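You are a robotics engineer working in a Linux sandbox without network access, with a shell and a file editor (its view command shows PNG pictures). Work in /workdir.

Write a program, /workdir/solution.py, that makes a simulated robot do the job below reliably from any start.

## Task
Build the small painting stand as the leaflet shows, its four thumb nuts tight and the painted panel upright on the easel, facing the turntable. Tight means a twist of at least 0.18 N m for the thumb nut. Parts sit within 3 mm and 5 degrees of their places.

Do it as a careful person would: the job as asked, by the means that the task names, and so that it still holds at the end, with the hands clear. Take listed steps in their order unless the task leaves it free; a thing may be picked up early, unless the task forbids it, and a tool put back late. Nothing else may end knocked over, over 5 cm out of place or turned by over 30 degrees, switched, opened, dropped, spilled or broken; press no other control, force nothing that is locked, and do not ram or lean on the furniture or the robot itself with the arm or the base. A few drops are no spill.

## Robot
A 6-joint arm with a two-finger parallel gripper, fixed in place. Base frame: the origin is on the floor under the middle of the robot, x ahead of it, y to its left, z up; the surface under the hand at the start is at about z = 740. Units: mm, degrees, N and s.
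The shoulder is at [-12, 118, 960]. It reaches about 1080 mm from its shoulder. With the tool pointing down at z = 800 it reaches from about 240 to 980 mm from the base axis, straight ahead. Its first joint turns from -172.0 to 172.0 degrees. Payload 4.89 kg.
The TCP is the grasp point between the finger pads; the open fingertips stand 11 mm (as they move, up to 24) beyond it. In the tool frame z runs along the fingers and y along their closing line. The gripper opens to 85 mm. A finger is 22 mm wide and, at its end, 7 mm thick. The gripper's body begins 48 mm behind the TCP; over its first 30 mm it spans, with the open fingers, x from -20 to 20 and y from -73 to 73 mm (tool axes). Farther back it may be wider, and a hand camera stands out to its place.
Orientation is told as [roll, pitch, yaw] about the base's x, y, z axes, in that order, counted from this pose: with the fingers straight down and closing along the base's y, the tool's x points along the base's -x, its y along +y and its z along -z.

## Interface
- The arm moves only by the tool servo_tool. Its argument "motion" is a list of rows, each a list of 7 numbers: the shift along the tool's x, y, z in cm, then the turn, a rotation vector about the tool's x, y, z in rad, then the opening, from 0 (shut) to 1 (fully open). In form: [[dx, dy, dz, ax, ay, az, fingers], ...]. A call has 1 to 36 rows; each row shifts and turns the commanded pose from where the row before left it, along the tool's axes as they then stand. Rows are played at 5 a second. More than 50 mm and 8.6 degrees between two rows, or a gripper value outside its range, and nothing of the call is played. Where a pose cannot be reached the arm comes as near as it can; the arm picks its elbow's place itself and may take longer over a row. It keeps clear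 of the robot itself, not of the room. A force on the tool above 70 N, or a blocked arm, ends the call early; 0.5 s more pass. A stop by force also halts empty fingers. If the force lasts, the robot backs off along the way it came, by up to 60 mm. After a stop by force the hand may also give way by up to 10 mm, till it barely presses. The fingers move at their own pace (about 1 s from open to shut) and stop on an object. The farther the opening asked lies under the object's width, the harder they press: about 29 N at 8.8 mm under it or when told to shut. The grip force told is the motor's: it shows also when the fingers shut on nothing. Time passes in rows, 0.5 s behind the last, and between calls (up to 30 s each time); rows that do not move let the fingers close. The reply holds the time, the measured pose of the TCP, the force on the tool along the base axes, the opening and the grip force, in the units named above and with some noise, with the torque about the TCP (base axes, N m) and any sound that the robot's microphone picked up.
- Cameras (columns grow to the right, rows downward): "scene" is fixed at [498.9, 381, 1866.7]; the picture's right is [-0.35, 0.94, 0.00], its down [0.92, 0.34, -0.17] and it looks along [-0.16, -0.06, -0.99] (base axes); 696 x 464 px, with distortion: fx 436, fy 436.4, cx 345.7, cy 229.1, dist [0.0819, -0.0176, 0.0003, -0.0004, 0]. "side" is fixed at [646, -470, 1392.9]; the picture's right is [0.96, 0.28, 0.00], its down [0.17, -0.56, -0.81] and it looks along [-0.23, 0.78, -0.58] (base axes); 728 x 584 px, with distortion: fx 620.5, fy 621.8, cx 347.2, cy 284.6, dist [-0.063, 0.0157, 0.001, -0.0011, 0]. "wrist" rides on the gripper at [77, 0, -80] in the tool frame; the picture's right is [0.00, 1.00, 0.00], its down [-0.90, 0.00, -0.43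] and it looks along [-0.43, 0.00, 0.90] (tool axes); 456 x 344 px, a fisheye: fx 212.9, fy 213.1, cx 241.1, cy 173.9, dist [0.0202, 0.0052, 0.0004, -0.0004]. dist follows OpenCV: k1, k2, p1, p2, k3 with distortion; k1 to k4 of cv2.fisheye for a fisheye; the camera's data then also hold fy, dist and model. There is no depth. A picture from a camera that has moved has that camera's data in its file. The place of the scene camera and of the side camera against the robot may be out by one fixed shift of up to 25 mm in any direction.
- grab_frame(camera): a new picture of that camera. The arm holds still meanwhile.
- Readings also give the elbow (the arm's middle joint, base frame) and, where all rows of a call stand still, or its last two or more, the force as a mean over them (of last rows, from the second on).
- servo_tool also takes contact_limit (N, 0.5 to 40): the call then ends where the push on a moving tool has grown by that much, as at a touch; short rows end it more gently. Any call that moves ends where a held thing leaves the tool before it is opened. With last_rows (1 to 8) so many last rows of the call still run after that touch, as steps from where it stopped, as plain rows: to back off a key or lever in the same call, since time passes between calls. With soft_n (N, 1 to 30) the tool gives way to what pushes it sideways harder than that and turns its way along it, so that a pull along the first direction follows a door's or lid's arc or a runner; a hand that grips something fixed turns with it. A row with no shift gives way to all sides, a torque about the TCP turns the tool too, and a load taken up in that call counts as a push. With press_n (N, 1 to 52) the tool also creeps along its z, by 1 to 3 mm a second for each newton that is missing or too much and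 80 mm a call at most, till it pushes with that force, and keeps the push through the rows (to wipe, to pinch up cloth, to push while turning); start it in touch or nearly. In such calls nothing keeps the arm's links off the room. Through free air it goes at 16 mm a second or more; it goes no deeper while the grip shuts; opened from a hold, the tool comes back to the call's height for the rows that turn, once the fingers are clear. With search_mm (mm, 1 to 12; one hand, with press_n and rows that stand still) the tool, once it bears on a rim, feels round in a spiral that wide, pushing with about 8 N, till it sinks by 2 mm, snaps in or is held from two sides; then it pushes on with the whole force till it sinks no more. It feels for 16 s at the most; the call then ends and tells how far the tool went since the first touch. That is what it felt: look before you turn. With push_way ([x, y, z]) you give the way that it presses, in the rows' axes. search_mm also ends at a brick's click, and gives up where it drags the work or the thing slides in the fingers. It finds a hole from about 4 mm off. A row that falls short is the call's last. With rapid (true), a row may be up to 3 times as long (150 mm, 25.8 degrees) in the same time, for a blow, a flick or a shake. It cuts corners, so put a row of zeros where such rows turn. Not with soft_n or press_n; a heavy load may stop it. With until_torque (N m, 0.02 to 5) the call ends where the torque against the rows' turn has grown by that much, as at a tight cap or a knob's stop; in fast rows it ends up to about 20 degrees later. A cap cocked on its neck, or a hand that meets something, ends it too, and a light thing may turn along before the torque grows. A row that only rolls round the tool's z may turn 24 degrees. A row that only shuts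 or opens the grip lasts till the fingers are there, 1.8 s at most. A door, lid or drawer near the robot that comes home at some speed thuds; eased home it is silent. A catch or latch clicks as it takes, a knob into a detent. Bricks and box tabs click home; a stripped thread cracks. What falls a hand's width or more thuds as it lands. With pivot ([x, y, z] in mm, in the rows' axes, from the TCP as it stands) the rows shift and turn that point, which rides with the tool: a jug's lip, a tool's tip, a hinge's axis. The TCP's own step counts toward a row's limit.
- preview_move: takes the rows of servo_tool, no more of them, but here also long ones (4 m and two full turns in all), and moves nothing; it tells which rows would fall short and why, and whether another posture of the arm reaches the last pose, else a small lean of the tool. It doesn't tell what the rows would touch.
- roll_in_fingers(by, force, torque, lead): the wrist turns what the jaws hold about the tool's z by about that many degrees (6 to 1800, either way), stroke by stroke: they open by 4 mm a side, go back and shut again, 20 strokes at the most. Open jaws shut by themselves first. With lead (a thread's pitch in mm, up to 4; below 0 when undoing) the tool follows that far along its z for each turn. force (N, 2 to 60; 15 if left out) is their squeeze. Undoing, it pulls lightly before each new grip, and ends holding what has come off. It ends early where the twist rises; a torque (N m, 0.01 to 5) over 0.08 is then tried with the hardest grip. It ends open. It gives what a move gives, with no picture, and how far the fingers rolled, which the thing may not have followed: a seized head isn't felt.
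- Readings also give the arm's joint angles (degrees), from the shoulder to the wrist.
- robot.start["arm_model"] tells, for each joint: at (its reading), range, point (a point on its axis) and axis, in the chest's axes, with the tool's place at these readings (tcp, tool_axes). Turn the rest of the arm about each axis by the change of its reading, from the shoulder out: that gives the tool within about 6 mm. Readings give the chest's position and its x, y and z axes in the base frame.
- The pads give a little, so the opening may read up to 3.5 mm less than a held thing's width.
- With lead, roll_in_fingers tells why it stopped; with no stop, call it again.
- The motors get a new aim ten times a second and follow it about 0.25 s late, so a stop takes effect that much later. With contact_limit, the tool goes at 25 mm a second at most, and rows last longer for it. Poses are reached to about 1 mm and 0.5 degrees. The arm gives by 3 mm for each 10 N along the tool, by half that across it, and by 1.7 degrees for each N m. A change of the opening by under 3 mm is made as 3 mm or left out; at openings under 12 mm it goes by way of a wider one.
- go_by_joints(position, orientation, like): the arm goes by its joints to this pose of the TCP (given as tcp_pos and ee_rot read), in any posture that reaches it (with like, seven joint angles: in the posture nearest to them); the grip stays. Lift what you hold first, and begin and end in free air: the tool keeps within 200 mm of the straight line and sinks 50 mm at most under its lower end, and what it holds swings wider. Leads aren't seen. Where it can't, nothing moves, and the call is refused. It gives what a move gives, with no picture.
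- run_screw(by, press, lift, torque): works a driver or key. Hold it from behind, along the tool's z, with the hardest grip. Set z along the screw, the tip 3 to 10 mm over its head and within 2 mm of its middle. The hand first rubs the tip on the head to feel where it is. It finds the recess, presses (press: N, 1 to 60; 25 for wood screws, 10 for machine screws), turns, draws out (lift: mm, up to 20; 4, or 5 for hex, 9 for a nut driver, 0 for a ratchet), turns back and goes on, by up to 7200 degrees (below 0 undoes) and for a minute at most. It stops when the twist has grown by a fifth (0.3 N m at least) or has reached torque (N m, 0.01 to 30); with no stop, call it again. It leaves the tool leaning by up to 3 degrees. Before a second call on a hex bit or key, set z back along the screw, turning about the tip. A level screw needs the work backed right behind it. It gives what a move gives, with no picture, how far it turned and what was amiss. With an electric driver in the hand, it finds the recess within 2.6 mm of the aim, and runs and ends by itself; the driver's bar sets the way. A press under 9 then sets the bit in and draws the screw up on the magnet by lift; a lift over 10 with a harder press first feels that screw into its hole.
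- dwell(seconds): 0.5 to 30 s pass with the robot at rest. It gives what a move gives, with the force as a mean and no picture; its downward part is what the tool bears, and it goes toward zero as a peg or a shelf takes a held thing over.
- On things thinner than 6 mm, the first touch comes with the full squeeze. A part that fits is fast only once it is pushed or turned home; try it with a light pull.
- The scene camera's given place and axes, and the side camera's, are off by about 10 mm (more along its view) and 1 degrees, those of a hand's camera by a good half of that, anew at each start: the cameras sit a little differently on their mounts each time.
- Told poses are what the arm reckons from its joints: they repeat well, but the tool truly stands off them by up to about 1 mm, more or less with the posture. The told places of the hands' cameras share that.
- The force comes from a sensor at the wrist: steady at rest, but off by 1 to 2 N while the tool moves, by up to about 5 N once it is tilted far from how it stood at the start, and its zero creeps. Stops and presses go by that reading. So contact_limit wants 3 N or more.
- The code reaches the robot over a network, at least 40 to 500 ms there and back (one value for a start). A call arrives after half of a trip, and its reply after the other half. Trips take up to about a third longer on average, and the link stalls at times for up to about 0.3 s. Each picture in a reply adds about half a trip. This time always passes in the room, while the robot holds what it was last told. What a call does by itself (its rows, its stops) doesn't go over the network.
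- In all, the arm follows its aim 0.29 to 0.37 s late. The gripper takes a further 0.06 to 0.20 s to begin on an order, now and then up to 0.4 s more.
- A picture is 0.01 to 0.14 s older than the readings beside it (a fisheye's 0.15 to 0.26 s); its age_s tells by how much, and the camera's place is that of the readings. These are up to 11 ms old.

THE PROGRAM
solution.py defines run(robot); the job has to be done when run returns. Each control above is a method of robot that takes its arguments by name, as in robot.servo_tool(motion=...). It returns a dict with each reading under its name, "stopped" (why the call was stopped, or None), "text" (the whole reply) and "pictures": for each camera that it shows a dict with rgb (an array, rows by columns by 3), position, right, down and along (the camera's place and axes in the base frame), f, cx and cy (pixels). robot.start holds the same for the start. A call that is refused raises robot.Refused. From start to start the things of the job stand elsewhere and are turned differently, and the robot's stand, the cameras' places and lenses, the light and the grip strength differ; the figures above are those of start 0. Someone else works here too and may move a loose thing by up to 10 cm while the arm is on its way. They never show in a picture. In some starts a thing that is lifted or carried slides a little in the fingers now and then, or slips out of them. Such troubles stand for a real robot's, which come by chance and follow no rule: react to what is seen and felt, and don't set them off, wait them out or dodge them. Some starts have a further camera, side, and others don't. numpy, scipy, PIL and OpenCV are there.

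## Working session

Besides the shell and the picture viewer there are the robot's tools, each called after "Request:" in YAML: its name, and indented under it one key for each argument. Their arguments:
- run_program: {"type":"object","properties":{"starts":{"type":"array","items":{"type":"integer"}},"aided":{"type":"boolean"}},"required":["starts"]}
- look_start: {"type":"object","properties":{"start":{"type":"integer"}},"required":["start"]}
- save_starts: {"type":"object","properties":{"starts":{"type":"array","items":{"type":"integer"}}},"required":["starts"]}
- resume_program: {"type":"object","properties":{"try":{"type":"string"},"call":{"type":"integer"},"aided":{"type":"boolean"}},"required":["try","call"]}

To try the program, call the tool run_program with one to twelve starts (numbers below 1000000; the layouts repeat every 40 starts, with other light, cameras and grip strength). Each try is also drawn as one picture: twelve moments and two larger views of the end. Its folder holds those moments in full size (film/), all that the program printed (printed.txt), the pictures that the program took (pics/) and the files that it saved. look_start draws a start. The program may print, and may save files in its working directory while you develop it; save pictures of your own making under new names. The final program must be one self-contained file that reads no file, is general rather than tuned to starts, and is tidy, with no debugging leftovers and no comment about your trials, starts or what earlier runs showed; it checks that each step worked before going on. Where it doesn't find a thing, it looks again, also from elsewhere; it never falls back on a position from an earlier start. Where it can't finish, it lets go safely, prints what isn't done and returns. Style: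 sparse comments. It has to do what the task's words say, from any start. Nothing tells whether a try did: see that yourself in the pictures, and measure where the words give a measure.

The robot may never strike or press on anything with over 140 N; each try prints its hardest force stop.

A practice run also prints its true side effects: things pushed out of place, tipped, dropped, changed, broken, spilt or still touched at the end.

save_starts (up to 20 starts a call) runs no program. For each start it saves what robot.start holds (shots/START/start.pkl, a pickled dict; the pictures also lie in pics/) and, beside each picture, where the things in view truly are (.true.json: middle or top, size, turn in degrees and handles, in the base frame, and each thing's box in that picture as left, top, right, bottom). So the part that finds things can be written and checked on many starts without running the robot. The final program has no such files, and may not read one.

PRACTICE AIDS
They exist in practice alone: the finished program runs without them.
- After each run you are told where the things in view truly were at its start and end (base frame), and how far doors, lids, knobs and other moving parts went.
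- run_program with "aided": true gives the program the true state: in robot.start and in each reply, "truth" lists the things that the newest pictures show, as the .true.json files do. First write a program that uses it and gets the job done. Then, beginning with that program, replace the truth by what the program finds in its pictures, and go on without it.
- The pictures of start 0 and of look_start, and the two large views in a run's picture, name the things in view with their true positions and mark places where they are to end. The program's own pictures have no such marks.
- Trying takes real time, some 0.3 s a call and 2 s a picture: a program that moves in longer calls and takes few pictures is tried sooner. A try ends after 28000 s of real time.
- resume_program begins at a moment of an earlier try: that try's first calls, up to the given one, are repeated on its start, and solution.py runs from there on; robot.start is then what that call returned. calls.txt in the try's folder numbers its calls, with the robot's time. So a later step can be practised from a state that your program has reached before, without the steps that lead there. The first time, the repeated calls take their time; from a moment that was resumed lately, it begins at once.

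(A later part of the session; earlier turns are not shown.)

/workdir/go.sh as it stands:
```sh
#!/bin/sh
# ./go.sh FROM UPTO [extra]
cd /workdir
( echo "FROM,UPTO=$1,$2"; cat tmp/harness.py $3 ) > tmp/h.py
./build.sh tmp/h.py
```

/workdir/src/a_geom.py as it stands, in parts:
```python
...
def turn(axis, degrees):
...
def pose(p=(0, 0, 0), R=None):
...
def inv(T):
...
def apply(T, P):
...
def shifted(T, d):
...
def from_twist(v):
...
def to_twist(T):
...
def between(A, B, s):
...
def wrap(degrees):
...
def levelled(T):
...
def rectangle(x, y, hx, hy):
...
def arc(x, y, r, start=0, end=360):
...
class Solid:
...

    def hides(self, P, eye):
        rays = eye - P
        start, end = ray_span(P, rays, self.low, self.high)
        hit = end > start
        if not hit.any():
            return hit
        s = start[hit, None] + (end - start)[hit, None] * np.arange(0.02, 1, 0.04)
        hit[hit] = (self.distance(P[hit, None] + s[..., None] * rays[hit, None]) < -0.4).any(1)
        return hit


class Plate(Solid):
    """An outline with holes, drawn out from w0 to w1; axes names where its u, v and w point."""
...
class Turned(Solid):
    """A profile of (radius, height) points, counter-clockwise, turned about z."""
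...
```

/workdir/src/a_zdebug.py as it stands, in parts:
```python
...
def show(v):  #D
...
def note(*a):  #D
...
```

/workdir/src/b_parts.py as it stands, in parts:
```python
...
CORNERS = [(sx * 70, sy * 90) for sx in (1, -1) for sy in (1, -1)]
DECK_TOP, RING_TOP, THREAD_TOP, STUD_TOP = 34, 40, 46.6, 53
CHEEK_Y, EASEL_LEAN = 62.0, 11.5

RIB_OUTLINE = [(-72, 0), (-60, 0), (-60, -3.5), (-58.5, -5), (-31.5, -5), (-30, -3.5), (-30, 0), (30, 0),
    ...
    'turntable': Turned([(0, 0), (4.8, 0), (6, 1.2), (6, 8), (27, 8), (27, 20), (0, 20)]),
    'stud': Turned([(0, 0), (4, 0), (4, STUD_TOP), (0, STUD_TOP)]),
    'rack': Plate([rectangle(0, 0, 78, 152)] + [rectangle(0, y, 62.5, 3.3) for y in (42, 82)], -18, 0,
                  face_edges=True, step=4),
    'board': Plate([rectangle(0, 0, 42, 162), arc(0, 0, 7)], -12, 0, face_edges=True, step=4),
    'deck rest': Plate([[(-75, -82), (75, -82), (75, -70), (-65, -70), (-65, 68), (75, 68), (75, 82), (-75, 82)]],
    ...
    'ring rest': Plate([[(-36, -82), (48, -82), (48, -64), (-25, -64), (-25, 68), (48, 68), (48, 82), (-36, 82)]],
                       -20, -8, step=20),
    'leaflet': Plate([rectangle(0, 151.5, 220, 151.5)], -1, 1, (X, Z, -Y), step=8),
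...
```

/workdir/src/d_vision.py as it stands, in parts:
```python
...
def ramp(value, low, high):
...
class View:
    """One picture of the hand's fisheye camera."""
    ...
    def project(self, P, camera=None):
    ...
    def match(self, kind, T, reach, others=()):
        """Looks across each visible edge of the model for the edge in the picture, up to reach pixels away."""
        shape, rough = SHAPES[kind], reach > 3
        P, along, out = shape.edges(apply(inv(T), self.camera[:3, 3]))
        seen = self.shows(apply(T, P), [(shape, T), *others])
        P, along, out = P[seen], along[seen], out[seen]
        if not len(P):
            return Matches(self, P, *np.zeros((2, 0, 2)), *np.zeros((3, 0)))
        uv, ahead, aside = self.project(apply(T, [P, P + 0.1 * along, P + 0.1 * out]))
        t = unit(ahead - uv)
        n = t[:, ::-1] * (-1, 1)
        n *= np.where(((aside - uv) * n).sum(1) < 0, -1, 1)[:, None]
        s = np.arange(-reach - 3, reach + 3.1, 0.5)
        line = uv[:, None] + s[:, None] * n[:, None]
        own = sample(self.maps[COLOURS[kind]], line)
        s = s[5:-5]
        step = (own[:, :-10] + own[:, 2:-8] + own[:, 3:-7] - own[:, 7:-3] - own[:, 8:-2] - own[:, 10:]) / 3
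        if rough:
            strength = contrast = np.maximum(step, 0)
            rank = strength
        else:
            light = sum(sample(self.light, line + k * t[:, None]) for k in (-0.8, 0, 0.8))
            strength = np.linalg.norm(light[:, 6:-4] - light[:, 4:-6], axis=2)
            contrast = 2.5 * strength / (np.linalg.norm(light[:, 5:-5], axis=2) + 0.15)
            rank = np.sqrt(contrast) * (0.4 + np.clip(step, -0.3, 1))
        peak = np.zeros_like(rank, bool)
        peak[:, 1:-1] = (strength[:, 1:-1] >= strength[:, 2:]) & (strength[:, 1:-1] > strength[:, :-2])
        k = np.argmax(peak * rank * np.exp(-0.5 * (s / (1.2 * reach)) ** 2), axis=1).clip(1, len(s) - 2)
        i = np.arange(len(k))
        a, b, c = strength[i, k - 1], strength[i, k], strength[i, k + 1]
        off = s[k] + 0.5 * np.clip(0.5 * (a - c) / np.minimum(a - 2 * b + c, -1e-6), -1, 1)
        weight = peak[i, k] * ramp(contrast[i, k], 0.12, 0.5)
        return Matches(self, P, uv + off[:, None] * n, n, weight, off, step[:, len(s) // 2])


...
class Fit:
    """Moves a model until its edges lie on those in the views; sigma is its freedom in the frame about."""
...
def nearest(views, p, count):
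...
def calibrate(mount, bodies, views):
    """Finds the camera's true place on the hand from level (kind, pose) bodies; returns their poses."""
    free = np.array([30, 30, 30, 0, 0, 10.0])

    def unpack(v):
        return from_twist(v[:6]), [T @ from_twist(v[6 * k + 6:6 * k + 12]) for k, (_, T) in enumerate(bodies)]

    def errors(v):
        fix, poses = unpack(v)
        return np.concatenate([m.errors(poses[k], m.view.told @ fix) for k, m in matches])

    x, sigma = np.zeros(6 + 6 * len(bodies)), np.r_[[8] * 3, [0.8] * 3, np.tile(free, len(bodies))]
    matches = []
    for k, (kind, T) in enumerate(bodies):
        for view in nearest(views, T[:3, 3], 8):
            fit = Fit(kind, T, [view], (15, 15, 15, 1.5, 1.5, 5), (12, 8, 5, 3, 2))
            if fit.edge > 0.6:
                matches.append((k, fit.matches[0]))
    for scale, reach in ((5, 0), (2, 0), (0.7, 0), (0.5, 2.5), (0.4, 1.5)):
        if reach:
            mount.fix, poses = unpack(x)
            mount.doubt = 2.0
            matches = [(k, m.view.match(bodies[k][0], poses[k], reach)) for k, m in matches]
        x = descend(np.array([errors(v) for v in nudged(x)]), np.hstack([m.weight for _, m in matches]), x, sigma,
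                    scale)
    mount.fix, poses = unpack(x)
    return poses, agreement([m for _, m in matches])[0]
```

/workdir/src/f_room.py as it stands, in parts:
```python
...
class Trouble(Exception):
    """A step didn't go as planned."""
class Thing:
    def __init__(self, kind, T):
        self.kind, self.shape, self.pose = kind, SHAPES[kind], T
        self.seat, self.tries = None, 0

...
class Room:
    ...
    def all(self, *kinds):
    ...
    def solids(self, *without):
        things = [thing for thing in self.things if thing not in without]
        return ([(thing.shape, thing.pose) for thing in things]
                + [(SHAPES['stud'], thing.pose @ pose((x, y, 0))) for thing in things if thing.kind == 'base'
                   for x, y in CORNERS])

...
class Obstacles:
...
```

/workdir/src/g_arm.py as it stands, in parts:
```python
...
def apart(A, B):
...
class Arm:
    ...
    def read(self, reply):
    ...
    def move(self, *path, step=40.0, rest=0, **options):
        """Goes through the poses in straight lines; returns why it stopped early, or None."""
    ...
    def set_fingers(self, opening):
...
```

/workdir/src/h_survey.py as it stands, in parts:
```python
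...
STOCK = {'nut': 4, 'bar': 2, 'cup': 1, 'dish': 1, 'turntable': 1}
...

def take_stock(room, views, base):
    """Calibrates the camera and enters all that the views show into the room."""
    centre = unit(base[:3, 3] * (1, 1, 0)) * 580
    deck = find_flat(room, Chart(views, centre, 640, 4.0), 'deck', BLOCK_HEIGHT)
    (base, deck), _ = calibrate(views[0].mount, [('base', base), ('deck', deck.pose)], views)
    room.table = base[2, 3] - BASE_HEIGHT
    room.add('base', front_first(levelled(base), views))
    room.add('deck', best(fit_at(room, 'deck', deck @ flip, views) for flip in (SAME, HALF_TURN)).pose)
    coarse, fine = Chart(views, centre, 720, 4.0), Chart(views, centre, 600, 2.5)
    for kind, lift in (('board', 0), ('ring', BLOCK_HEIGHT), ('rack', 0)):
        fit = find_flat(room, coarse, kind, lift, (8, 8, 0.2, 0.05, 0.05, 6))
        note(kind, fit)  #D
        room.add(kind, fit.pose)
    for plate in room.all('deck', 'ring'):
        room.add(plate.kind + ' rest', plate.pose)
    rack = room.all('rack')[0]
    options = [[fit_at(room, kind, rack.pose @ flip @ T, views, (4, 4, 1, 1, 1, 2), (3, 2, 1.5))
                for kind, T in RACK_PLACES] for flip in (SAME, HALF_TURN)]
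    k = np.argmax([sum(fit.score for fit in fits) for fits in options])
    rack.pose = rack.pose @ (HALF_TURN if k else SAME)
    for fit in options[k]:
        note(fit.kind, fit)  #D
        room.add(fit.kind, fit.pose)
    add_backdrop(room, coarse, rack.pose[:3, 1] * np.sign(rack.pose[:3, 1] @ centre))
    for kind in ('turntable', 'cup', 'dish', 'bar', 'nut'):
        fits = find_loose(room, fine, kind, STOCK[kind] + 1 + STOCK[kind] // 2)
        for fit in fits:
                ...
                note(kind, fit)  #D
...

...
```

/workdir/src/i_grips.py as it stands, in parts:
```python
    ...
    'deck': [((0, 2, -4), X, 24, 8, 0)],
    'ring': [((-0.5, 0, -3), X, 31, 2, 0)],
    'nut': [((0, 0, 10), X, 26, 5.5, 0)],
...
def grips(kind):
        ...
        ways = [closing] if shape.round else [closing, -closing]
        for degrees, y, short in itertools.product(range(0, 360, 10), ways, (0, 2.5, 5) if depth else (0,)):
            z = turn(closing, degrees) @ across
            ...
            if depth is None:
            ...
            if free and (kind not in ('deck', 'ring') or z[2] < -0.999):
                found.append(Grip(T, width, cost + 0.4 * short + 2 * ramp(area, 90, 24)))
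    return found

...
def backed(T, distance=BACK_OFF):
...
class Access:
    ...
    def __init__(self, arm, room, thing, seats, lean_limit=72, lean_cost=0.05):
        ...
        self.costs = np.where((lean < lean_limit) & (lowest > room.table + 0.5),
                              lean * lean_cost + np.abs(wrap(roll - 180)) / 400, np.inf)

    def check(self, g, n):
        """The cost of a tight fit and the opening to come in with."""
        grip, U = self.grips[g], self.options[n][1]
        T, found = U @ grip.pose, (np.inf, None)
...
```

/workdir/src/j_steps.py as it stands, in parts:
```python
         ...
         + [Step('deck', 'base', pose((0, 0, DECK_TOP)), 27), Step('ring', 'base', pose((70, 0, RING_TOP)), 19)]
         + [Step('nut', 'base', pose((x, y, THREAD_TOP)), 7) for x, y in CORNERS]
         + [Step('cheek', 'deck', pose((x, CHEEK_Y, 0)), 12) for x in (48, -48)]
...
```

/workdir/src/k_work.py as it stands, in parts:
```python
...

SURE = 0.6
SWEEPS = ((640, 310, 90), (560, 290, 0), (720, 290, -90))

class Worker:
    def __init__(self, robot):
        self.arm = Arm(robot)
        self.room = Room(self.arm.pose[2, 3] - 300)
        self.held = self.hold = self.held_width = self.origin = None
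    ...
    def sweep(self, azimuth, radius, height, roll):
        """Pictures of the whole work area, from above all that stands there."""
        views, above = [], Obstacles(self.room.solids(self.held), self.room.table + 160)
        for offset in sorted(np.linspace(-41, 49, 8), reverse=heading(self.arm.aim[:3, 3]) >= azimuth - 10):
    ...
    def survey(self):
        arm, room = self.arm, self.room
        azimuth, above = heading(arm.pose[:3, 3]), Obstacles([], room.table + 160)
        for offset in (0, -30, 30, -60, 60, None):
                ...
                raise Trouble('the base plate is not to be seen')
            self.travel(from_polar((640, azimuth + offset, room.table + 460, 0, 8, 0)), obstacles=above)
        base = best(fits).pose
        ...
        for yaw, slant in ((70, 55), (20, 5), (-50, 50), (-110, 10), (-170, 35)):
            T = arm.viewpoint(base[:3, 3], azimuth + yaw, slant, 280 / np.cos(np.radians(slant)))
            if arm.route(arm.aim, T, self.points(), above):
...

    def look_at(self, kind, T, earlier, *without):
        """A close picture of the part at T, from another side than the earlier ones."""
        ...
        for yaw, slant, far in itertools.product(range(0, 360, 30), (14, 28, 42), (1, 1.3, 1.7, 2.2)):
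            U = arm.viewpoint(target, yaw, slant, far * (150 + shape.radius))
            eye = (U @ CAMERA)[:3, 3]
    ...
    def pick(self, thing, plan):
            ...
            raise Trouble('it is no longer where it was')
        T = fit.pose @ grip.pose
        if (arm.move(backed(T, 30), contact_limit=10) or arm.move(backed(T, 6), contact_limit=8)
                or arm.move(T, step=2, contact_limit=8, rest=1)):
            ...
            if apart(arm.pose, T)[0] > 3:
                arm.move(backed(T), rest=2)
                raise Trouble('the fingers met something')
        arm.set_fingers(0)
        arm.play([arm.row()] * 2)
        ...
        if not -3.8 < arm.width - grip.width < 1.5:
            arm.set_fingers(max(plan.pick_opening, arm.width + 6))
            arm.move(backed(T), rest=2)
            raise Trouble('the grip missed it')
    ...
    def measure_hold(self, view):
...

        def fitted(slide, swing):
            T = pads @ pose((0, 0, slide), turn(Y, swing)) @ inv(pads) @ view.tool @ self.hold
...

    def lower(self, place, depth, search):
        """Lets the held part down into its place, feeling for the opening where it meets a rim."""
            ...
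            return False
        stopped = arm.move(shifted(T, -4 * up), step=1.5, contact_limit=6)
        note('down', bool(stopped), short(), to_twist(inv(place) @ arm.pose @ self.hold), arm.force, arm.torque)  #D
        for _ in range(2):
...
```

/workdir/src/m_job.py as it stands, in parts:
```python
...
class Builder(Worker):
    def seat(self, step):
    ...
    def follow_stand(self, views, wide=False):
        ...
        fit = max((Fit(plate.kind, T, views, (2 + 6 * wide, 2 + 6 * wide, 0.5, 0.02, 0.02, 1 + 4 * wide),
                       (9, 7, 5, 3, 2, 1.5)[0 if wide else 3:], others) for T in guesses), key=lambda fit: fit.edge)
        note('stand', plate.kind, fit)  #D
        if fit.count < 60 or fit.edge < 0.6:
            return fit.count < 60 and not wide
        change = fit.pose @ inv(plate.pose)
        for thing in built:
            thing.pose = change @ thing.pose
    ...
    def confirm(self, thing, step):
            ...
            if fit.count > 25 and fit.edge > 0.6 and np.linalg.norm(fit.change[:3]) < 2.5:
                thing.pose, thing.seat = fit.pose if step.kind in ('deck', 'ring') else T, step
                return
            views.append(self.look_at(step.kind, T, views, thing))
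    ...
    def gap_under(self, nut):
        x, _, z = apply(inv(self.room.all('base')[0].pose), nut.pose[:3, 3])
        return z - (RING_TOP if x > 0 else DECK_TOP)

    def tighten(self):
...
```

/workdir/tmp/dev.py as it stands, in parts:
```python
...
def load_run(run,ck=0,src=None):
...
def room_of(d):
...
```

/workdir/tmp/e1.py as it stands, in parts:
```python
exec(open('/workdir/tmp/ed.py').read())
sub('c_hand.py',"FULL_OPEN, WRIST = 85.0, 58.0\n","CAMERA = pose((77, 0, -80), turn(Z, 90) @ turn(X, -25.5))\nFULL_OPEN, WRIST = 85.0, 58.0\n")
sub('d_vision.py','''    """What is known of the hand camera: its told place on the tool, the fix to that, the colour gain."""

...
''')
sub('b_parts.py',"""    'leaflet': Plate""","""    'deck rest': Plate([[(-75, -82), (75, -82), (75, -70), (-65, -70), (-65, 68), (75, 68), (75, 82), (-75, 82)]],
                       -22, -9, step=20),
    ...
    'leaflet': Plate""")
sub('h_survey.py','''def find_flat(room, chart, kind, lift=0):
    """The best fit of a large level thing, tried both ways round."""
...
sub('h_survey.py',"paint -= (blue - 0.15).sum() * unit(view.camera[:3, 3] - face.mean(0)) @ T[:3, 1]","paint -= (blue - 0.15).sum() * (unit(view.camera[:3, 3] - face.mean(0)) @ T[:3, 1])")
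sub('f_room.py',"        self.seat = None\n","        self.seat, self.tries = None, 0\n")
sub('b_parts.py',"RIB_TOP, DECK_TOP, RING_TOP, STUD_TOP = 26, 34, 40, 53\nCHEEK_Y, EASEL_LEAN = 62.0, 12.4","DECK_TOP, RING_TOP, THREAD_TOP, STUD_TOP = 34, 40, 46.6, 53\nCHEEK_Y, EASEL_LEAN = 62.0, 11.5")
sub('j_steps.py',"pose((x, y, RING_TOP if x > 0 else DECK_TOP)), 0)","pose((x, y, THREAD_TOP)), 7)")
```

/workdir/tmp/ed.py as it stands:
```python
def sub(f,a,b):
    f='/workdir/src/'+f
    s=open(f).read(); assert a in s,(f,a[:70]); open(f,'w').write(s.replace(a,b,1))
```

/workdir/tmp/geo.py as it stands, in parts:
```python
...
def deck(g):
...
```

```bash
cd /workdir
cat > tmp/e2.py <<'EOF'
exec(open('/workdir/tmp/ed.py').read())
sub('b_parts.py',"DECK_TOP, RING_TOP, THREAD_TOP, STUD_TOP = 34, 40, 46.6, 53\n","DECK_TOP, RING_TOP = 34, 40\nTHREAD, STUD = 7, 13  # how far the thread and the stud stand above a nut's seat\n")
sub('b_parts.py',"CHEEK_Y, EASEL_LEAN = 62.0, 11.5\n","NUT_SEATS = [(x, y, RING_TOP if x > 0 else DECK_TOP) for x, y in CORNERS]\nCHEEK_Y, EASEL_LEAN = 62.0, 11.5\n")
sub('b_parts.py',"'stud': Turned([(0, 0), (4, 0), (4, STUD_TOP), (0, STUD_TOP)]),","'stud': Turned([(0, -DECK_TOP), (4, -DECK_TOP), (4, STUD), (0, STUD)]),")
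sub('b_parts.py',"Plate([rectangle(0, 0, 42, 162), arc(0, 0, 7)]","Plate([rectangle(0, 0, 43, 162)]")
sub('b_parts.py',"                       -20, -8, step=20)","                       -20, -11, step=20)")
sub('f_room.py',"""thing.pose @ pose((x, y, 0))) for thing in things if thing.kind == 'base'
                   for x, y in CORNERS])""","""thing.pose @ pose(p)) for thing in things if thing.kind == 'base'
                   for p in NUT_SEATS])""")
sub('f_room.py',"self.seat, self.tries = None, 0","self.seat, self.tries, self.bad_grips = None, 0, []")
sub('j_steps.py',"pose((x, y, THREAD_TOP)), 7) for x, y in CORNERS]","pose((x, y, z + THREAD)), STUD - THREAD) for x, y, z in NUT_SEATS]")
# matching
sub('d_vision.py','''        uv, ahead, aside = self.project(apply(T, [P, P + 0.1 * along, P + 0.1 * out]))
''','''        uv, ahead, aside, below = self.project(apply(T, [P, P + 0.1 * along, P + 0.1 * out, shape.far_edge(P)]))
''')
sub('d_vision.py','''        peak = np.zeros_like(rank, bool)
''','''            side_face = ((below - uv) * n).sum(1, keepdims=True)
            rank[(side_face > 1) & (s > np.maximum(0.55 * side_face, 1))] = 0
        peak = np.zeros_like(rank, bool)
''')
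sub('d_vision.py',"weight = peak[i, k] * ramp(contrast[i, k], 0.12, 0.5)","weight = (peak & (rank > 0))[i, k] * ramp(contrast[i, k], 0.12, 0.5)")
sub('a_geom.py','''    def hides(self, P, eye):''','''    def far_edge(self, P):
        """The edge across the side face from a flat plate's top edge; the two are easily mistaken."""
        return P - 2 * (P @ self.axes[2] - self.mid)[:, None] * self.axes[2] if self.face_edges else P

    def hides(self, P, eye):''')
sub('d_vision.py',"for view in nearest(views, T[:3, 3], 8):","for view in nearest(views, T[:3, 3], 11 if kind == 'base' else 8):")
# grips
sub('i_grips.py',"ways, (0, 2.5, 5) if depth else (0,)):","ways, (0, 2.5, 5) if depth and depth > 2.5 else (0,)):")
sub('i_grips.py',"'ring': [((-0.5, 0, -3), X, 31, 2, 0)]","'ring': [((-0.5, 0, -3), X, 31, 2.2, 0)]")
sub('i_grips.py',"cost + 0.4 * short + 2 * ramp(area, 90, 24)","cost + 0.6 * short + 3 * ramp(area, 90, 24)")
sub('i_grips.py','''                              lean * lean_cost + np.abs(wrap(roll - 180)) / 400, np.inf)
''','''                              lean * lean_cost + np.abs(wrap(roll - 180)) / 400, np.inf)
        for bad in thing.bad_grips:
            alike = np.abs((tools[..., :3, 1:3] * bad[:3, 1:3]).sum(-2)).min(-1) > 0.92
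            self.costs += 3 * alike * (np.linalg.norm(tools[..., :3, 3] - bad[:3, 3], axis=-1) < 12)
''')
sub('k_work.py','''        T = fit.pose @ grip.pose
        if (arm''','''        T = between(plan.pick, fit.pose, TRUST) @ grip.pose
        if (arm''')
sub('k_work.py','''                arm.move(backed(T), rest=2)
                raise Trouble('the fingers met something')
''','''                thing.bad_grips.append(T)
                arm.move(backed(T), rest=2)
                raise Trouble('the fingers met something')
''')
sub('k_work.py','''            arm.set_fingers(max(plan.pick_opening, arm.width + 6))
''','''            thing.bad_grips.append(T)
            arm.set_fingers(max(plan.pick_opening, arm.width + 6))
''')
sub('k_work.py',"SURE = 0.6\n","TABLE, SURE, TRUST = 740, 0.6, 0.5\n")
sub('k_work.py',"Room(self.arm.pose[2, 3] - 300)","Room(TABLE)")
sub('k_work.py',"SWEEPS = ((640, 310, 90), (560, 290, 0), (720, 290, -90))","SWEEPS = ((640, 300, 90), (560, 280, 0), (720, 280, -90))")
sub('k_work.py',"Obstacles(self.room.solids(self.held), self.room.table + 160)","Obstacles(self.room.solids(self.held), self.room.table + TALLEST)")
sub('k_work.py',"Obstacles([], room.table + 160)","Obstacles([], room.table + TALLEST)")
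sub('k_work.py',"TABLE, SURE, TRUST = 740, 0.6, 0.5\n","TABLE, TALLEST = 740, 190\nSURE, TRUST = 0.6, 0.5\n")
sub('k_work.py',"room.table + 460, 0, 8, 0)","room.table + 420, 0, 8, 0)")
sub('k_work.py',"280 / np.cos(np.radians(slant)))","(350 - slant) / np.cos(np.radians(slant)))")
sub('k_work.py','''        take_stock(room, views, base)
''','''        take_stock(room, views, base)
        base, close = room.all('base')[0], []
        for _ in range(3):
            close.append(self.look_at('base', base.pose, close, base, distance=160))
        bodies = [(thing.kind, thing.pose) for thing in room.all('base', 'deck')]
        note('fix', arm.mount.fix, base.pose)  #D
        base.pose = levelled(calibrate(arm.mount, bodies, views + close)[0][0])
        note('fix', arm.mount.fix, base.pose)  #D
''')
sub('k_work.py',"def look_at(self, kind, T, earlier, *without):","def look_at(self, kind, T, earlier, *without, distance=None):")
sub('k_work.py',"far * (150 + shape.radius))","far * (distance or 150 + shape.radius))")
a=open('/workdir/src/k_work.py').read()
i=a.index("        def fitted(slide, swing):"); j=a.index("    def lower(")
sub('k_work.py',a[i:j],'''        def fitted(slide, swing, sigma=(1.5, 0.7, 1.5, 0.3, 2, 0.4)):
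            T = pads @ pose((0, 0, slide), turn(Y, swing)) @ inv(pads) @ view.tool @ self.hold
            return Fit(kind, T, [view], sigma, (6, 4, 3, 2, 1.5), about=pads)

        fit, free = fitted(0, 0, (1, 0.7, 0.03, 0.1, 0.2, 0.3)), fitted(0, 0)
        note('hold', fit, free)  #D
        if free.edge < 0.75:
            free = max([free] + [fitted(slide, swing) for slide in (0, 4, 8) for swing in (0, -6, 6, -14, 14)],
                       key=lambda fit: fit.edge)
            note('hold again', free)  #D
        if free.edge > fit.edge + 0.15 or free.edge > 0.7 and max(apart(fit.pose, free.pose)) > 2.5:
            self.hold = inv(view.tool) @ free.pose
        elif fit.edge > 0.5:
            self.hold = between(self.hold, inv(view.tool) @ fit.pose, 1 if max(abs(fit.change)) > 1.5 else TRUST)

''')
sub('k_work.py','''        stopped = arm.move(shifted(T, -4 * up), step=1.5, contact_limit=6)
''','''        miss = arm.pose[:3, 3] - arm.aim[:3, 3]
        stopped = arm.move(shifted(T, -4 * up), step=1.5, contact_limit=6)
''')
sub('k_work.py',"        miss = arm.pose[:3, 3] - arm.aim[:3, 3]\n","")
sub('m_job.py','''        if fit.count < 60 or fit.edge < 0.6:
            return fit.count < 60 and not wide
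        change = fit.pose @ inv(plate.pose)
''','''        if fit.count < 60:
            return not wide
        if fit.edge < 0.6 or np.linalg.norm(fit.change[:2]) > 1.5 and not wide:
            return False
        change = between(plate.pose, fit.pose, 1 if wide else TRUST) @ inv(plate.pose)
''')
sub('m_job.py',"(9, 7, 5, 3, 2, 1.5)[0 if wide else 3:]","(9, 7, 5, 3, 2, 1.5) if wide else (2.5, 1.5, 1.5)")
sub('m_job.py','''                thing.pose, thing.seat = fit.pose if step.kind in ('deck', 'ring') else T, step
''','''                play = to_twist(inv(T) @ fit.pose) * (1, 1, 0, 0, 0, 1) * (step.kind in ('deck', 'ring'))
                thing.pose, thing.seat = T @ from_twist(np.clip(play, -0.6, 0.6)), step
''')
sub('m_job.py','''        x, _, z = apply(inv(self.room.all('base')[0].pose), nut.pose[:3, 3])
        return z - (RING_TOP if x > 0 else DECK_TOP)
''','''        return nut.pose[2, 3] - self.seat(nut.seat)[2, 3] + THREAD
''')
sub('h_survey.py',"STOCK[kind] + 1 + STOCK[kind] // 2)","3 * STOCK[kind])")
EOF
python3 tmp/e2.py && cat > tmp/t13.py <<'EOF'
exec(open('/workdir/tmp/dev.py').read())
for run,ck,cs in (('021_start1',4,(118,123,142,147,168,173,192,197)),('021_start21',4,(151,157,176,181,200,205,224,229,266,271)),('021_start15',4,(115,120,139,144,185,190,231,236))):
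    d,m,pics=load_run(run,ck); room=room_of(d); deck=room.all('deck')[0]
    for c in cs:
        v=View(pics[c],m,30)
        f=Fit('deck',deck.pose,[v],(2,2,.5,.02,.02,1),(2.5,1.5,1.5),room.solids(deck)); print(run,c,show(f))
EOF
python3 tmp/t13.py
```

```text
021_start1 118 <[347.8 406.5 783.8  -0.   -0.  131.4] d[ 0.6 -0.4 -0.3  0.  -0.  -0. ] e0.82 c0.75 s0.78 n342>
021_start1 123 <[347.2 406.9 784.1  -0.   -0.  131.4] d[ 0. -0. -0.  0.  0. -0.] e0.94 c0.87 s0.90 n368>
021_start1 142 <[347.5 406.4 783.8  -0.   -0.  131.4] d[ 0.3 -0.6 -0.3  0.   0.  -0.1] e0.86 c0.62 s0.74 n217>
021_start1 147 <[347.2 406.2 784.4  -0.   -0.  131.4] d[ 0.1 -0.7  0.2  0.  -0.  -0.1] e0.74 c0.78 s0.76 n264>
021_start1 168 <[347.1 406.7 784.1  -0.   -0.  131.5] d[-0.1 -0.2 -0.1  0.   0.   0.1] e0.98 c0.93 s0.96 n229>
021_start1 173 <[346.9 406.6 784.1  -0.   -0.  131.7] d[-0.3 -0.3 -0.   0.   0.   0.2] e0.93 c0.87 s0.90 n274>
021_start1 192 <[347.  407.  784.7  -0.   -0.  131.7] d[-0.1  0.1  0.5 -0.   0.   0.2] e0.76 c0.31 s0.54 n152>
021_start1 197 <[347.2 406.3 784.3  -0.   -0.  131.3] d[ 0.  -0.7  0.2  0.   0.  -0.1] e0.73 c0.48 s0.60 n185>
021_start21 151 <[506.  509.2 785.5  -0.    0.   69.2] d[-0.2  0.   0.  -0.   0.  -0.1] e0.87 c0.78 s0.82 n324>
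021_start21 157 <[506.3 509.2 785.5  -0.   -0.   69.3] d[ 0.   0.   0.1 -0.  -0.   0. ] e0.90 c0.82 s0.86 n377>
021_start21 176 <[506.6 510.1 785.   -0.   -0.   69.2] d[ 0.4  0.9 -0.4  0.  -0.  -0. ] e0.99 c0.93 s0.96 n330>
021_start21 181 <[506.7 510.  785.1  -0.   -0.   69.2] d[ 0.4  0.8 -0.4  0.  -0.  -0. ] e0.97 c0.91 s0.94 n412>
021_start21 200 <[506.7 510.2 785.6   0.   -0.   69.2] d[ 0.5  1.   0.2  0.   0.  -0. ] e0.97 c0.82 s0.89 n230>
021_start21 205 <[506.7 509.7 785.2   0.   -0.   69.2] d[ 0.4  0.5 -0.3  0.   0.  -0.1] e0.94 c0.81 s0.87 n275>
021_start21 224 <[506.5 509.8 785.1  -0.   -0.   69.2] d[ 0.2  0.6 -0.3  0.   0.  -0.1] e0.55 c0.36 s0.45 n166>
021_start21 229 <[506.3 509.7 785.4  -0.   -0.   69. ] d[ 0.1  0.5 -0.1  0.   0.  -0.2] e0.52 c0.62 s0.57 n200>
021_start21 266 <[505.2 509.2 785.3  -0.   -0.   69.1] d[-1.  -0.  -0.2  0.  -0.  -0.1] e0.56 c0.34 s0.45 n165>
021_start21 271 <[505.3 508.8 785.1   0.   -0.   69.1] d[-0.9 -0.4 -0.4  0.   0.  -0.2] e0.59 c0.68 s0.64 n203>
021_start15 115 <[ 593.3   41.1  784.3   -0.     0.  -163.6] d[ 0.3 -0.1  0.2  0.  -0.  -0. ] e0.92 c0.84 s0.88 n278>
021_start15 120 <[ 593.    41.2  784.    -0.     0.  -163.6] d[ 0.1  0.  -0.1  0.  -0.  -0. ] e0.96 c0.87 s0.91 n329>
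021_start15 139 <[ 593.5   41.5  784.5   -0.    -0.  -163.6] d[0.5 0.3 0.4 0.  0.  0. ] e0.85 c0.80 s0.82 n299>
021_start15 144 <[ 593.2   41.8  784.5   -0.     0.  -163.8] d[ 0.2  0.6  0.5  0.   0.  -0.2] e0.86 c0.87 s0.86 n321>
021_start15 185 <[ 593.7   41.9  783.2   -0.     0.  -163.4] d[ 0.7  0.6 -0.9  0.   0.   0.2] e0.75 c0.64 s0.69 n158>
021_start15 190 <[ 593.4   42.   782.9   -0.     0.  -163.4] d[ 0.4  0.8 -1.1  0.   0.   0.2] e0.81 c0.75 s0.78 n210>
021_start15 231 <[ 593.4   41.6  784.4   -0.     0.  -163.7] d[ 0.5  0.3  0.4  0.   0.  -0.1] e0.96 c0.85 s0.91 n340>
021_start15 236 <[ 593.3   41.8  784.4   -0.     0.  -163.7] d[ 0.3  0.6  0.4  0.   0.  -0.1] e0.93 c0.83 s0.88 n409>
```

```bash
cd /workdir && python3 - <<'EOF'
exec(open('/workdir/tmp/ed.py').read())
sub('m_job.py',"if fit.edge < 0.6 or np.linalg.norm","if fit.edge < 0.45 + 0.15 * wide or np.linalg.norm")
EOF
./go.sh None 17
```

```text
(no output)
```

Request:
run_program:
  starts: [0,15,21,27]

```text
start 0: the program crashed; ended at 1066 s after 440 calls; force stops 0; side effects: stand nut2 is still touched; picture: runs/022_start0/film.png
truly, at the start (base frame, mm): steel base plate middle [374.0, 311.0, 772.0], turned 123.0 degrees; truss rib middle [499.0, 173.0, 768.0], turned -36.0 degrees; truss rib middle [532.0, 150.0, 768.0], turned -36.0 degrees; deck plate middle [272.0, 532.0, 758.0], turned -46.0 degrees; ring arm middle [750.0, 117.0, 757.0], turned -45.0 degrees; easel cheek middle [568.0, 131.0, 812.0], turned -36.0 degrees; easel cheek middle [600.0, 108.0, 812.0], turned -36.0 degrees; cross bar middle [579.0, 497.0, 751.0], turned -28.0 degrees; cross bar middle [639.0, 264.0, 762.0], turned -36.0 degrees; small turntable middle [114.0, 464.0, 750.0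], turned 26.0 degrees; rinse cup middle [163.0, 612.0, 778.0], turned 38.0 degrees; palette dish middle [255.0, 809.0, 749.0], turned 57.0 degrees; painted panel middle [665.0, 301.0, 834.0], turned -36.0 degrees; thumb nut middle [0.0, 492.0, 748.0], turned 96.0 degrees; thumb nut middle [148.0, 341.0, 748.0], turned -49.0 degrees; thumb nut middle [433.0, 520.0, 748.0], turned -143.0 degrees
truly, at the end (base frame, mm): steel base plate middle [373.0, 310.0, 772.0], turned 123.0 degrees; truss rib middle [335.0, 368.0, 761.0], turned -56.0 degrees; truss rib middle [412.0, 251.0, 761.0], turned -56.0 degrees; deck plate middle [373.0, 310.0, 781.0], turned 123.0 degrees; ring arm middle [317.0, 394.0, 788.0], turned 124.0 degrees; easel cheek middle [568.0, 131.0, 812.0], turned -36.0 degrees; easel cheek middle [600.0, 108.0, 812.0], turned -36.0 degrees; cross bar middle [579.0, 497.0, 751.0], turned -28.0 degrees; cross bar middle [639.0, 264.0, 762.0], turned -36.0 degrees; small turntable middle [114.0, 464.0, 750.0], turned 26.0 degrees; rinse cup middle [163.0, 612.0, 778.0], turned 38.0 degrees; palette dish middle [255.0, 809.0, 749.0], turned 57.0 degrees; painted panel middle [665.0, 301.0, 834.0], turned -36.0 degrees; thumb nut middle [336.0, 202.0, 793.0], turned 62.0 degrees; thumb nut middle [410.0, 418.0, 799.0], turned -50.0 degrees; thumb nut middle [259.0, 319.0, 799.0], turned -151.0 degrees
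Traceback (most recent call last):
  File "solution.py", line 1733, in run
    if j=='t': b.tighten()
               ~~~~~~~~~^^
  File "solution.py", line 1693, in tighten
    note('TIGHT', torque, self.turn_nut(nut, degrees, torque, step), self.gap_under(nut))
                          ~~~~~~~~~~~~~^^^^^^^^^^^^^^^^^^^^^^^^^^^^
  File "solution.py", line 1669, in turn_nut
    firm = bool(arm.play(arm.rolling(min(stroke, degrees - total), step) + [arm.row()], until_torque=torque))
                ~~~~~~~~^^^^^^^^^^^^^^^^^^^^^^^^^^^^^^^^^^^^^^^^^^^^^^^^^^^^^^^^^^^^^^^^^^^^^^^^^^^^^^^^^^^^
  File "solution.py", line 813, in play
    stopped = self.read(self.robot.servo_tool(motion=rows, **options))
                        ~~~~~~~~~~~~~~~~~~~~~^^^^^^^^^^^^^^^^^^^^^^^^
  File "solution.py", line 1721, in f
    o=getattr(s.r,n)(**k); CLOCK[1]+=1; CLOCK[0]=o.get('time',CLOCK[0])
Refused: the rows must be a list of 1 to 36 entries

start 15: the program ran to its end; ended at 504 s after 260 calls; force stops 0; side effects: none; picture: runs/022_start15/film.png
truly, at the start (base frame, mm): steel base plate middle [595.0, 41.0, 772.0], turned -163.0 degrees; truss rib middle [385.0, -133.0, 768.0], turned -90.0 degrees; truss rib middle [386.0, -173.0, 768.0], turned -90.0 degrees; deck plate middle [496.0, 298.0, 758.0], turned -88.0 degrees; ring arm middle [504.0, -346.0, 757.0], turned -86.0 degrees; easel cheek middle [392.0, -213.0, 812.0], turned -90.0 degrees; easel cheek middle [392.0, -253.0, 812.0], turned -90.0 degrees; cross bar middle [380.0, -71.0, 751.0], turned 31.0 degrees; cross bar middle [658.0, -276.0, 751.0], turned 102.0 degrees; small turntable middle [457.0, 461.0, 754.0], turned -94.0 degrees; rinse cup middle [626.0, 450.0, 778.0], turned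 -97.0 degrees; palette dish middle [699.0, 277.0, 749.0], turned -120.0 degrees; painted panel middle [586.0, -192.0, 834.0], turned -90.0 degrees; thumb nut middle [356.0, 171.0, 748.0], turned -139.0 degrees; thumb nut middle [644.0, 359.0, 748.0], turned 105.0 degrees; thumb nut middle [286.0, 479.0, 753.0], turned 93.0 degrees
truly, at the end (base frame, mm): steel base plate middle [594.0, 41.0, 772.0], turned -164.0 degrees; truss rib middle [527.0, 21.0, 761.0], turned -164.0 degrees; truss rib middle [661.0, 61.0, 761.0], turned -164.0 degrees; deck plate middle [594.0, 41.0, 781.0], turned -164.0 degrees; ring arm middle [497.0, 12.0, 788.0], turned -164.0 degrees; easel cheek middle [392.0, -213.0, 812.0], turned -90.0 degrees; easel cheek middle [392.0, -253.0, 812.0], turned -90.0 degrees; cross bar middle [380.0, -71.0, 751.0], turned 31.0 degrees; cross bar middle [658.0, -276.0, 751.0], turned 102.0 degrees; small turntable middle [457.0, 461.0, 754.0], turned -94.0 degrees; rinse cup middle [626.0, 450.0, 778.0], turned -97.0 degrees; palette dish middle [699.0, 277.0, 749.0], turned -120.0 degrees; painted panel middle [586.0, -192.0, 834.0], turned -90.0 degrees; thumb nut middle [552.0, -65.0, 806.0], turned 178.0 degrees; thumb nut middle [686.0, -25.0, 800.0], turned 75.0 degrees; thumb nut middle [501.0, 108.0, 806.0], turned 151.0 degrees
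trouble 7 there is no room to grip it

start 21: the program crashed; ended at 916 s after 441 calls; force stops 0; side effects: stand nut0 is still touched; picture: runs/022_start21/film.png
truly, at the start (base frame, mm): steel base plate middle [506.0, 508.0, 772.0], turned 69.0 degrees; truss rib middle [513.0, 261.0, 768.0], turned -44.0 degrees; truss rib middle [542.0, 233.0, 768.0], turned -44.0 degrees; deck plate middle [296.0, 631.0, 758.0], turned -45.0 degrees; ring arm middle [781.0, 196.0, 757.0], turned -43.0 degrees; easel cheek middle [575.0, 210.0, 812.0], turned -44.0 degrees; easel cheek middle [604.0, 182.0, 812.0], turned -44.0 degrees; cross bar middle [707.0, 397.0, 751.0], turned -44.0 degrees; cross bar middle [663.0, 331.0, 762.0], turned -44.0 degrees; small turntable middle [141.0, 707.0, 754.0], turned -50.0 degrees; rinse cup middle [274.0, 870.0, 766.0], turned 75.0 degrees; palette dish middle [362.0, 837.0, 749.0], turned 42.0 degrees; painted panel middle [695.0, 364.0, 834.0], turned -44.0 degrees; thumb nut middle [92.0, 623.0, 760.0], turned -26.0 degrees; thumb nut middle [60.0, 563.0, 748.0], turned -176.0 degrees; thumb nut middle [183.0, 767.0, 760.0], turned 92.0 degrees
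truly, at the end (base frame, mm): steel base plate middle [505.0, 508.0, 772.0], turned 69.0 degrees; truss rib middle [530.0, 573.0, 761.0], turned -111.0 degrees; truss rib middle [480.0, 443.0, 761.0], turned -111.0 degrees; deck plate middle [505.0, 508.0, 781.0], turned 69.0 degrees; ring arm middle [541.0, 603.0, 787.0], turned 69.0 degrees; easel cheek middle [575.0, 210.0, 812.0], turned -44.0 degrees; easel cheek middle [603.0, 182.0, 812.0], turned -44.0 degrees; cross bar middle [707.0, 397.0, 751.0], turned -44.0 degrees; cross bar middle [663.0, 331.0, 762.0], turned -44.0 degrees; small turntable middle [141.0, 707.0, 754.0], turned -50.0 degrees; rinse cup middle [274.0, 870.0, 766.0], turned 75.0 degrees; palette dish middle [362.0, 837.0, 749.0], turned 42.0 degrees; painted panel middle [695.0, 364.0, 834.0], turned -44.0 degrees; thumb nut middle [446.0, 606.0, 799.0], turned -48.0 degrees; thumb nut middle [564.0, 411.0, 793.0], turned 131.0 degrees; thumb nut middle [396.0, 475.0, 793.0], turned 67.0 degrees
Traceback (most recent call last):
  File "solution.py", line 1733, in run
    if j=='t': b.tighten()
               ~~~~~~~~~^^
  File "solution.py", line 1693, in tighten
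    note('TIGHT', torque, self.turn_nut(nut, degrees, torque, step), self.gap_under(nut))
                          ~~~~~~~~~~~~~^^^^^^^^^^^^^^^^^^^^^^^^^^^^
  File "solution.py", line 1669, in turn_nut
    firm = bool(arm.play(arm.rolling(min(stroke, degrees - total), step) + [arm.row()], until_torque=torque))
                ~~~~~~~~^^^^^^^^^^^^^^^^^^^^^^^^^^^^^^^^^^^^^^^^^^^^^^^^^^^^^^^^^^^^^^^^^^^^^^^^^^^^^^^^^^^^
  File "solution.py", line 813, in play
    stopped = self.read(self.robot.servo_tool(motion=rows, **options))
                        ~~~~~~~~~~~~~~~~~~~~~^^^^^^^^^^^^^^^^^^^^^^^^
  File "solution.py", line 1721, in f
    o=getattr(s.r,n)(**k); CLOCK[1]+=1; CLOCK[0]=o.get('time',CLOCK[0])
Refused: the rows must be a list of 1 to 36 entries

start 27: the program ran to its end; ended at 387 s after 168 calls; force stops 0; side effects: none; picture: runs/022_start27/film.png
truly, at the start (base frame, mm): steel base plate middle [427.0, 461.0, 772.0], turned 129.0 degrees; truss rib middle [439.0, 242.0, 768.0], turned -45.0 degrees; truss rib middle [468.0, 214.0, 768.0], turned -45.0 degrees; deck plate middle [225.0, 631.0, 758.0], turned -45.0 degrees; ring arm middle [743.0, 243.0, 757.0], turned -51.0 degrees; easel cheek middle [500.0, 189.0, 812.0], turned -45.0 degrees; easel cheek middle [528.0, 161.0, 812.0], turned -45.0 degrees; cross bar middle [563.0, 280.0, 762.0], turned -45.0 degrees; cross bar middle [614.0, 496.0, 751.0], turned -46.0 degrees; small turntable middle [85.0, 749.0, 754.0], turned -46.0 degrees; rinse cup middle [354.0, 585.0, 766.0], turned -135.0 degrees; palette dish middle [294.0, 826.0, 749.0], turned 35.0 degrees; painted panel middle [624.0, 341.0, 834.0], turned -45.0 degrees; thumb nut middle [-9.0, 611.0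, 748.0], turned 29.0 degrees; thumb nut middle [94.0, 523.0, 748.0], turned 153.0 degrees; thumb nut middle [363.0, 728.0, 748.0], turned -59.0 degrees
truly, at the end (base frame, mm): steel base plate middle [427.0, 461.0, 772.0], turned 129.0 degrees; truss rib middle [383.0, 515.0, 761.0], turned -51.0 degrees; truss rib middle [471.0, 406.0, 761.0], turned -51.0 degrees; deck plate middle [427.0, 462.0, 781.0], turned 129.0 degrees; ring arm middle [365.0, 539.0, 793.0], turned 129.0 degrees; easel cheek middle [500.0, 189.0, 812.0], turned -45.0 degrees; easel cheek middle [528.0, 161.0, 812.0], turned -45.0 degrees; cross bar middle [563.0, 280.0, 762.0], turned -45.0 degrees; cross bar middle [614.0, 496.0, 751.0], turned -46.0 degrees; small turntable middle [85.0, 749.0, 754.0], turned -46.0 degrees; rinse cup middle [354.0, 586.0, 767.0], turned -136.0 degrees; palette dish middle [294.0, 826.0, 749.0], turned 35.0 degrees; painted panel middle [624.0, 341.0, 834.0], turned -45.0 degrees; thumb nut middle [-9.0, 611.0, 748.0], turned 29.0 degrees; thumb nut middle [94.0, 523.0, 748.0], turned 153.0 degrees; thumb nut middle [363.0, 728.0, 748.0], turned -59.0 degrees
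trouble 3 there is no room to grip it
```

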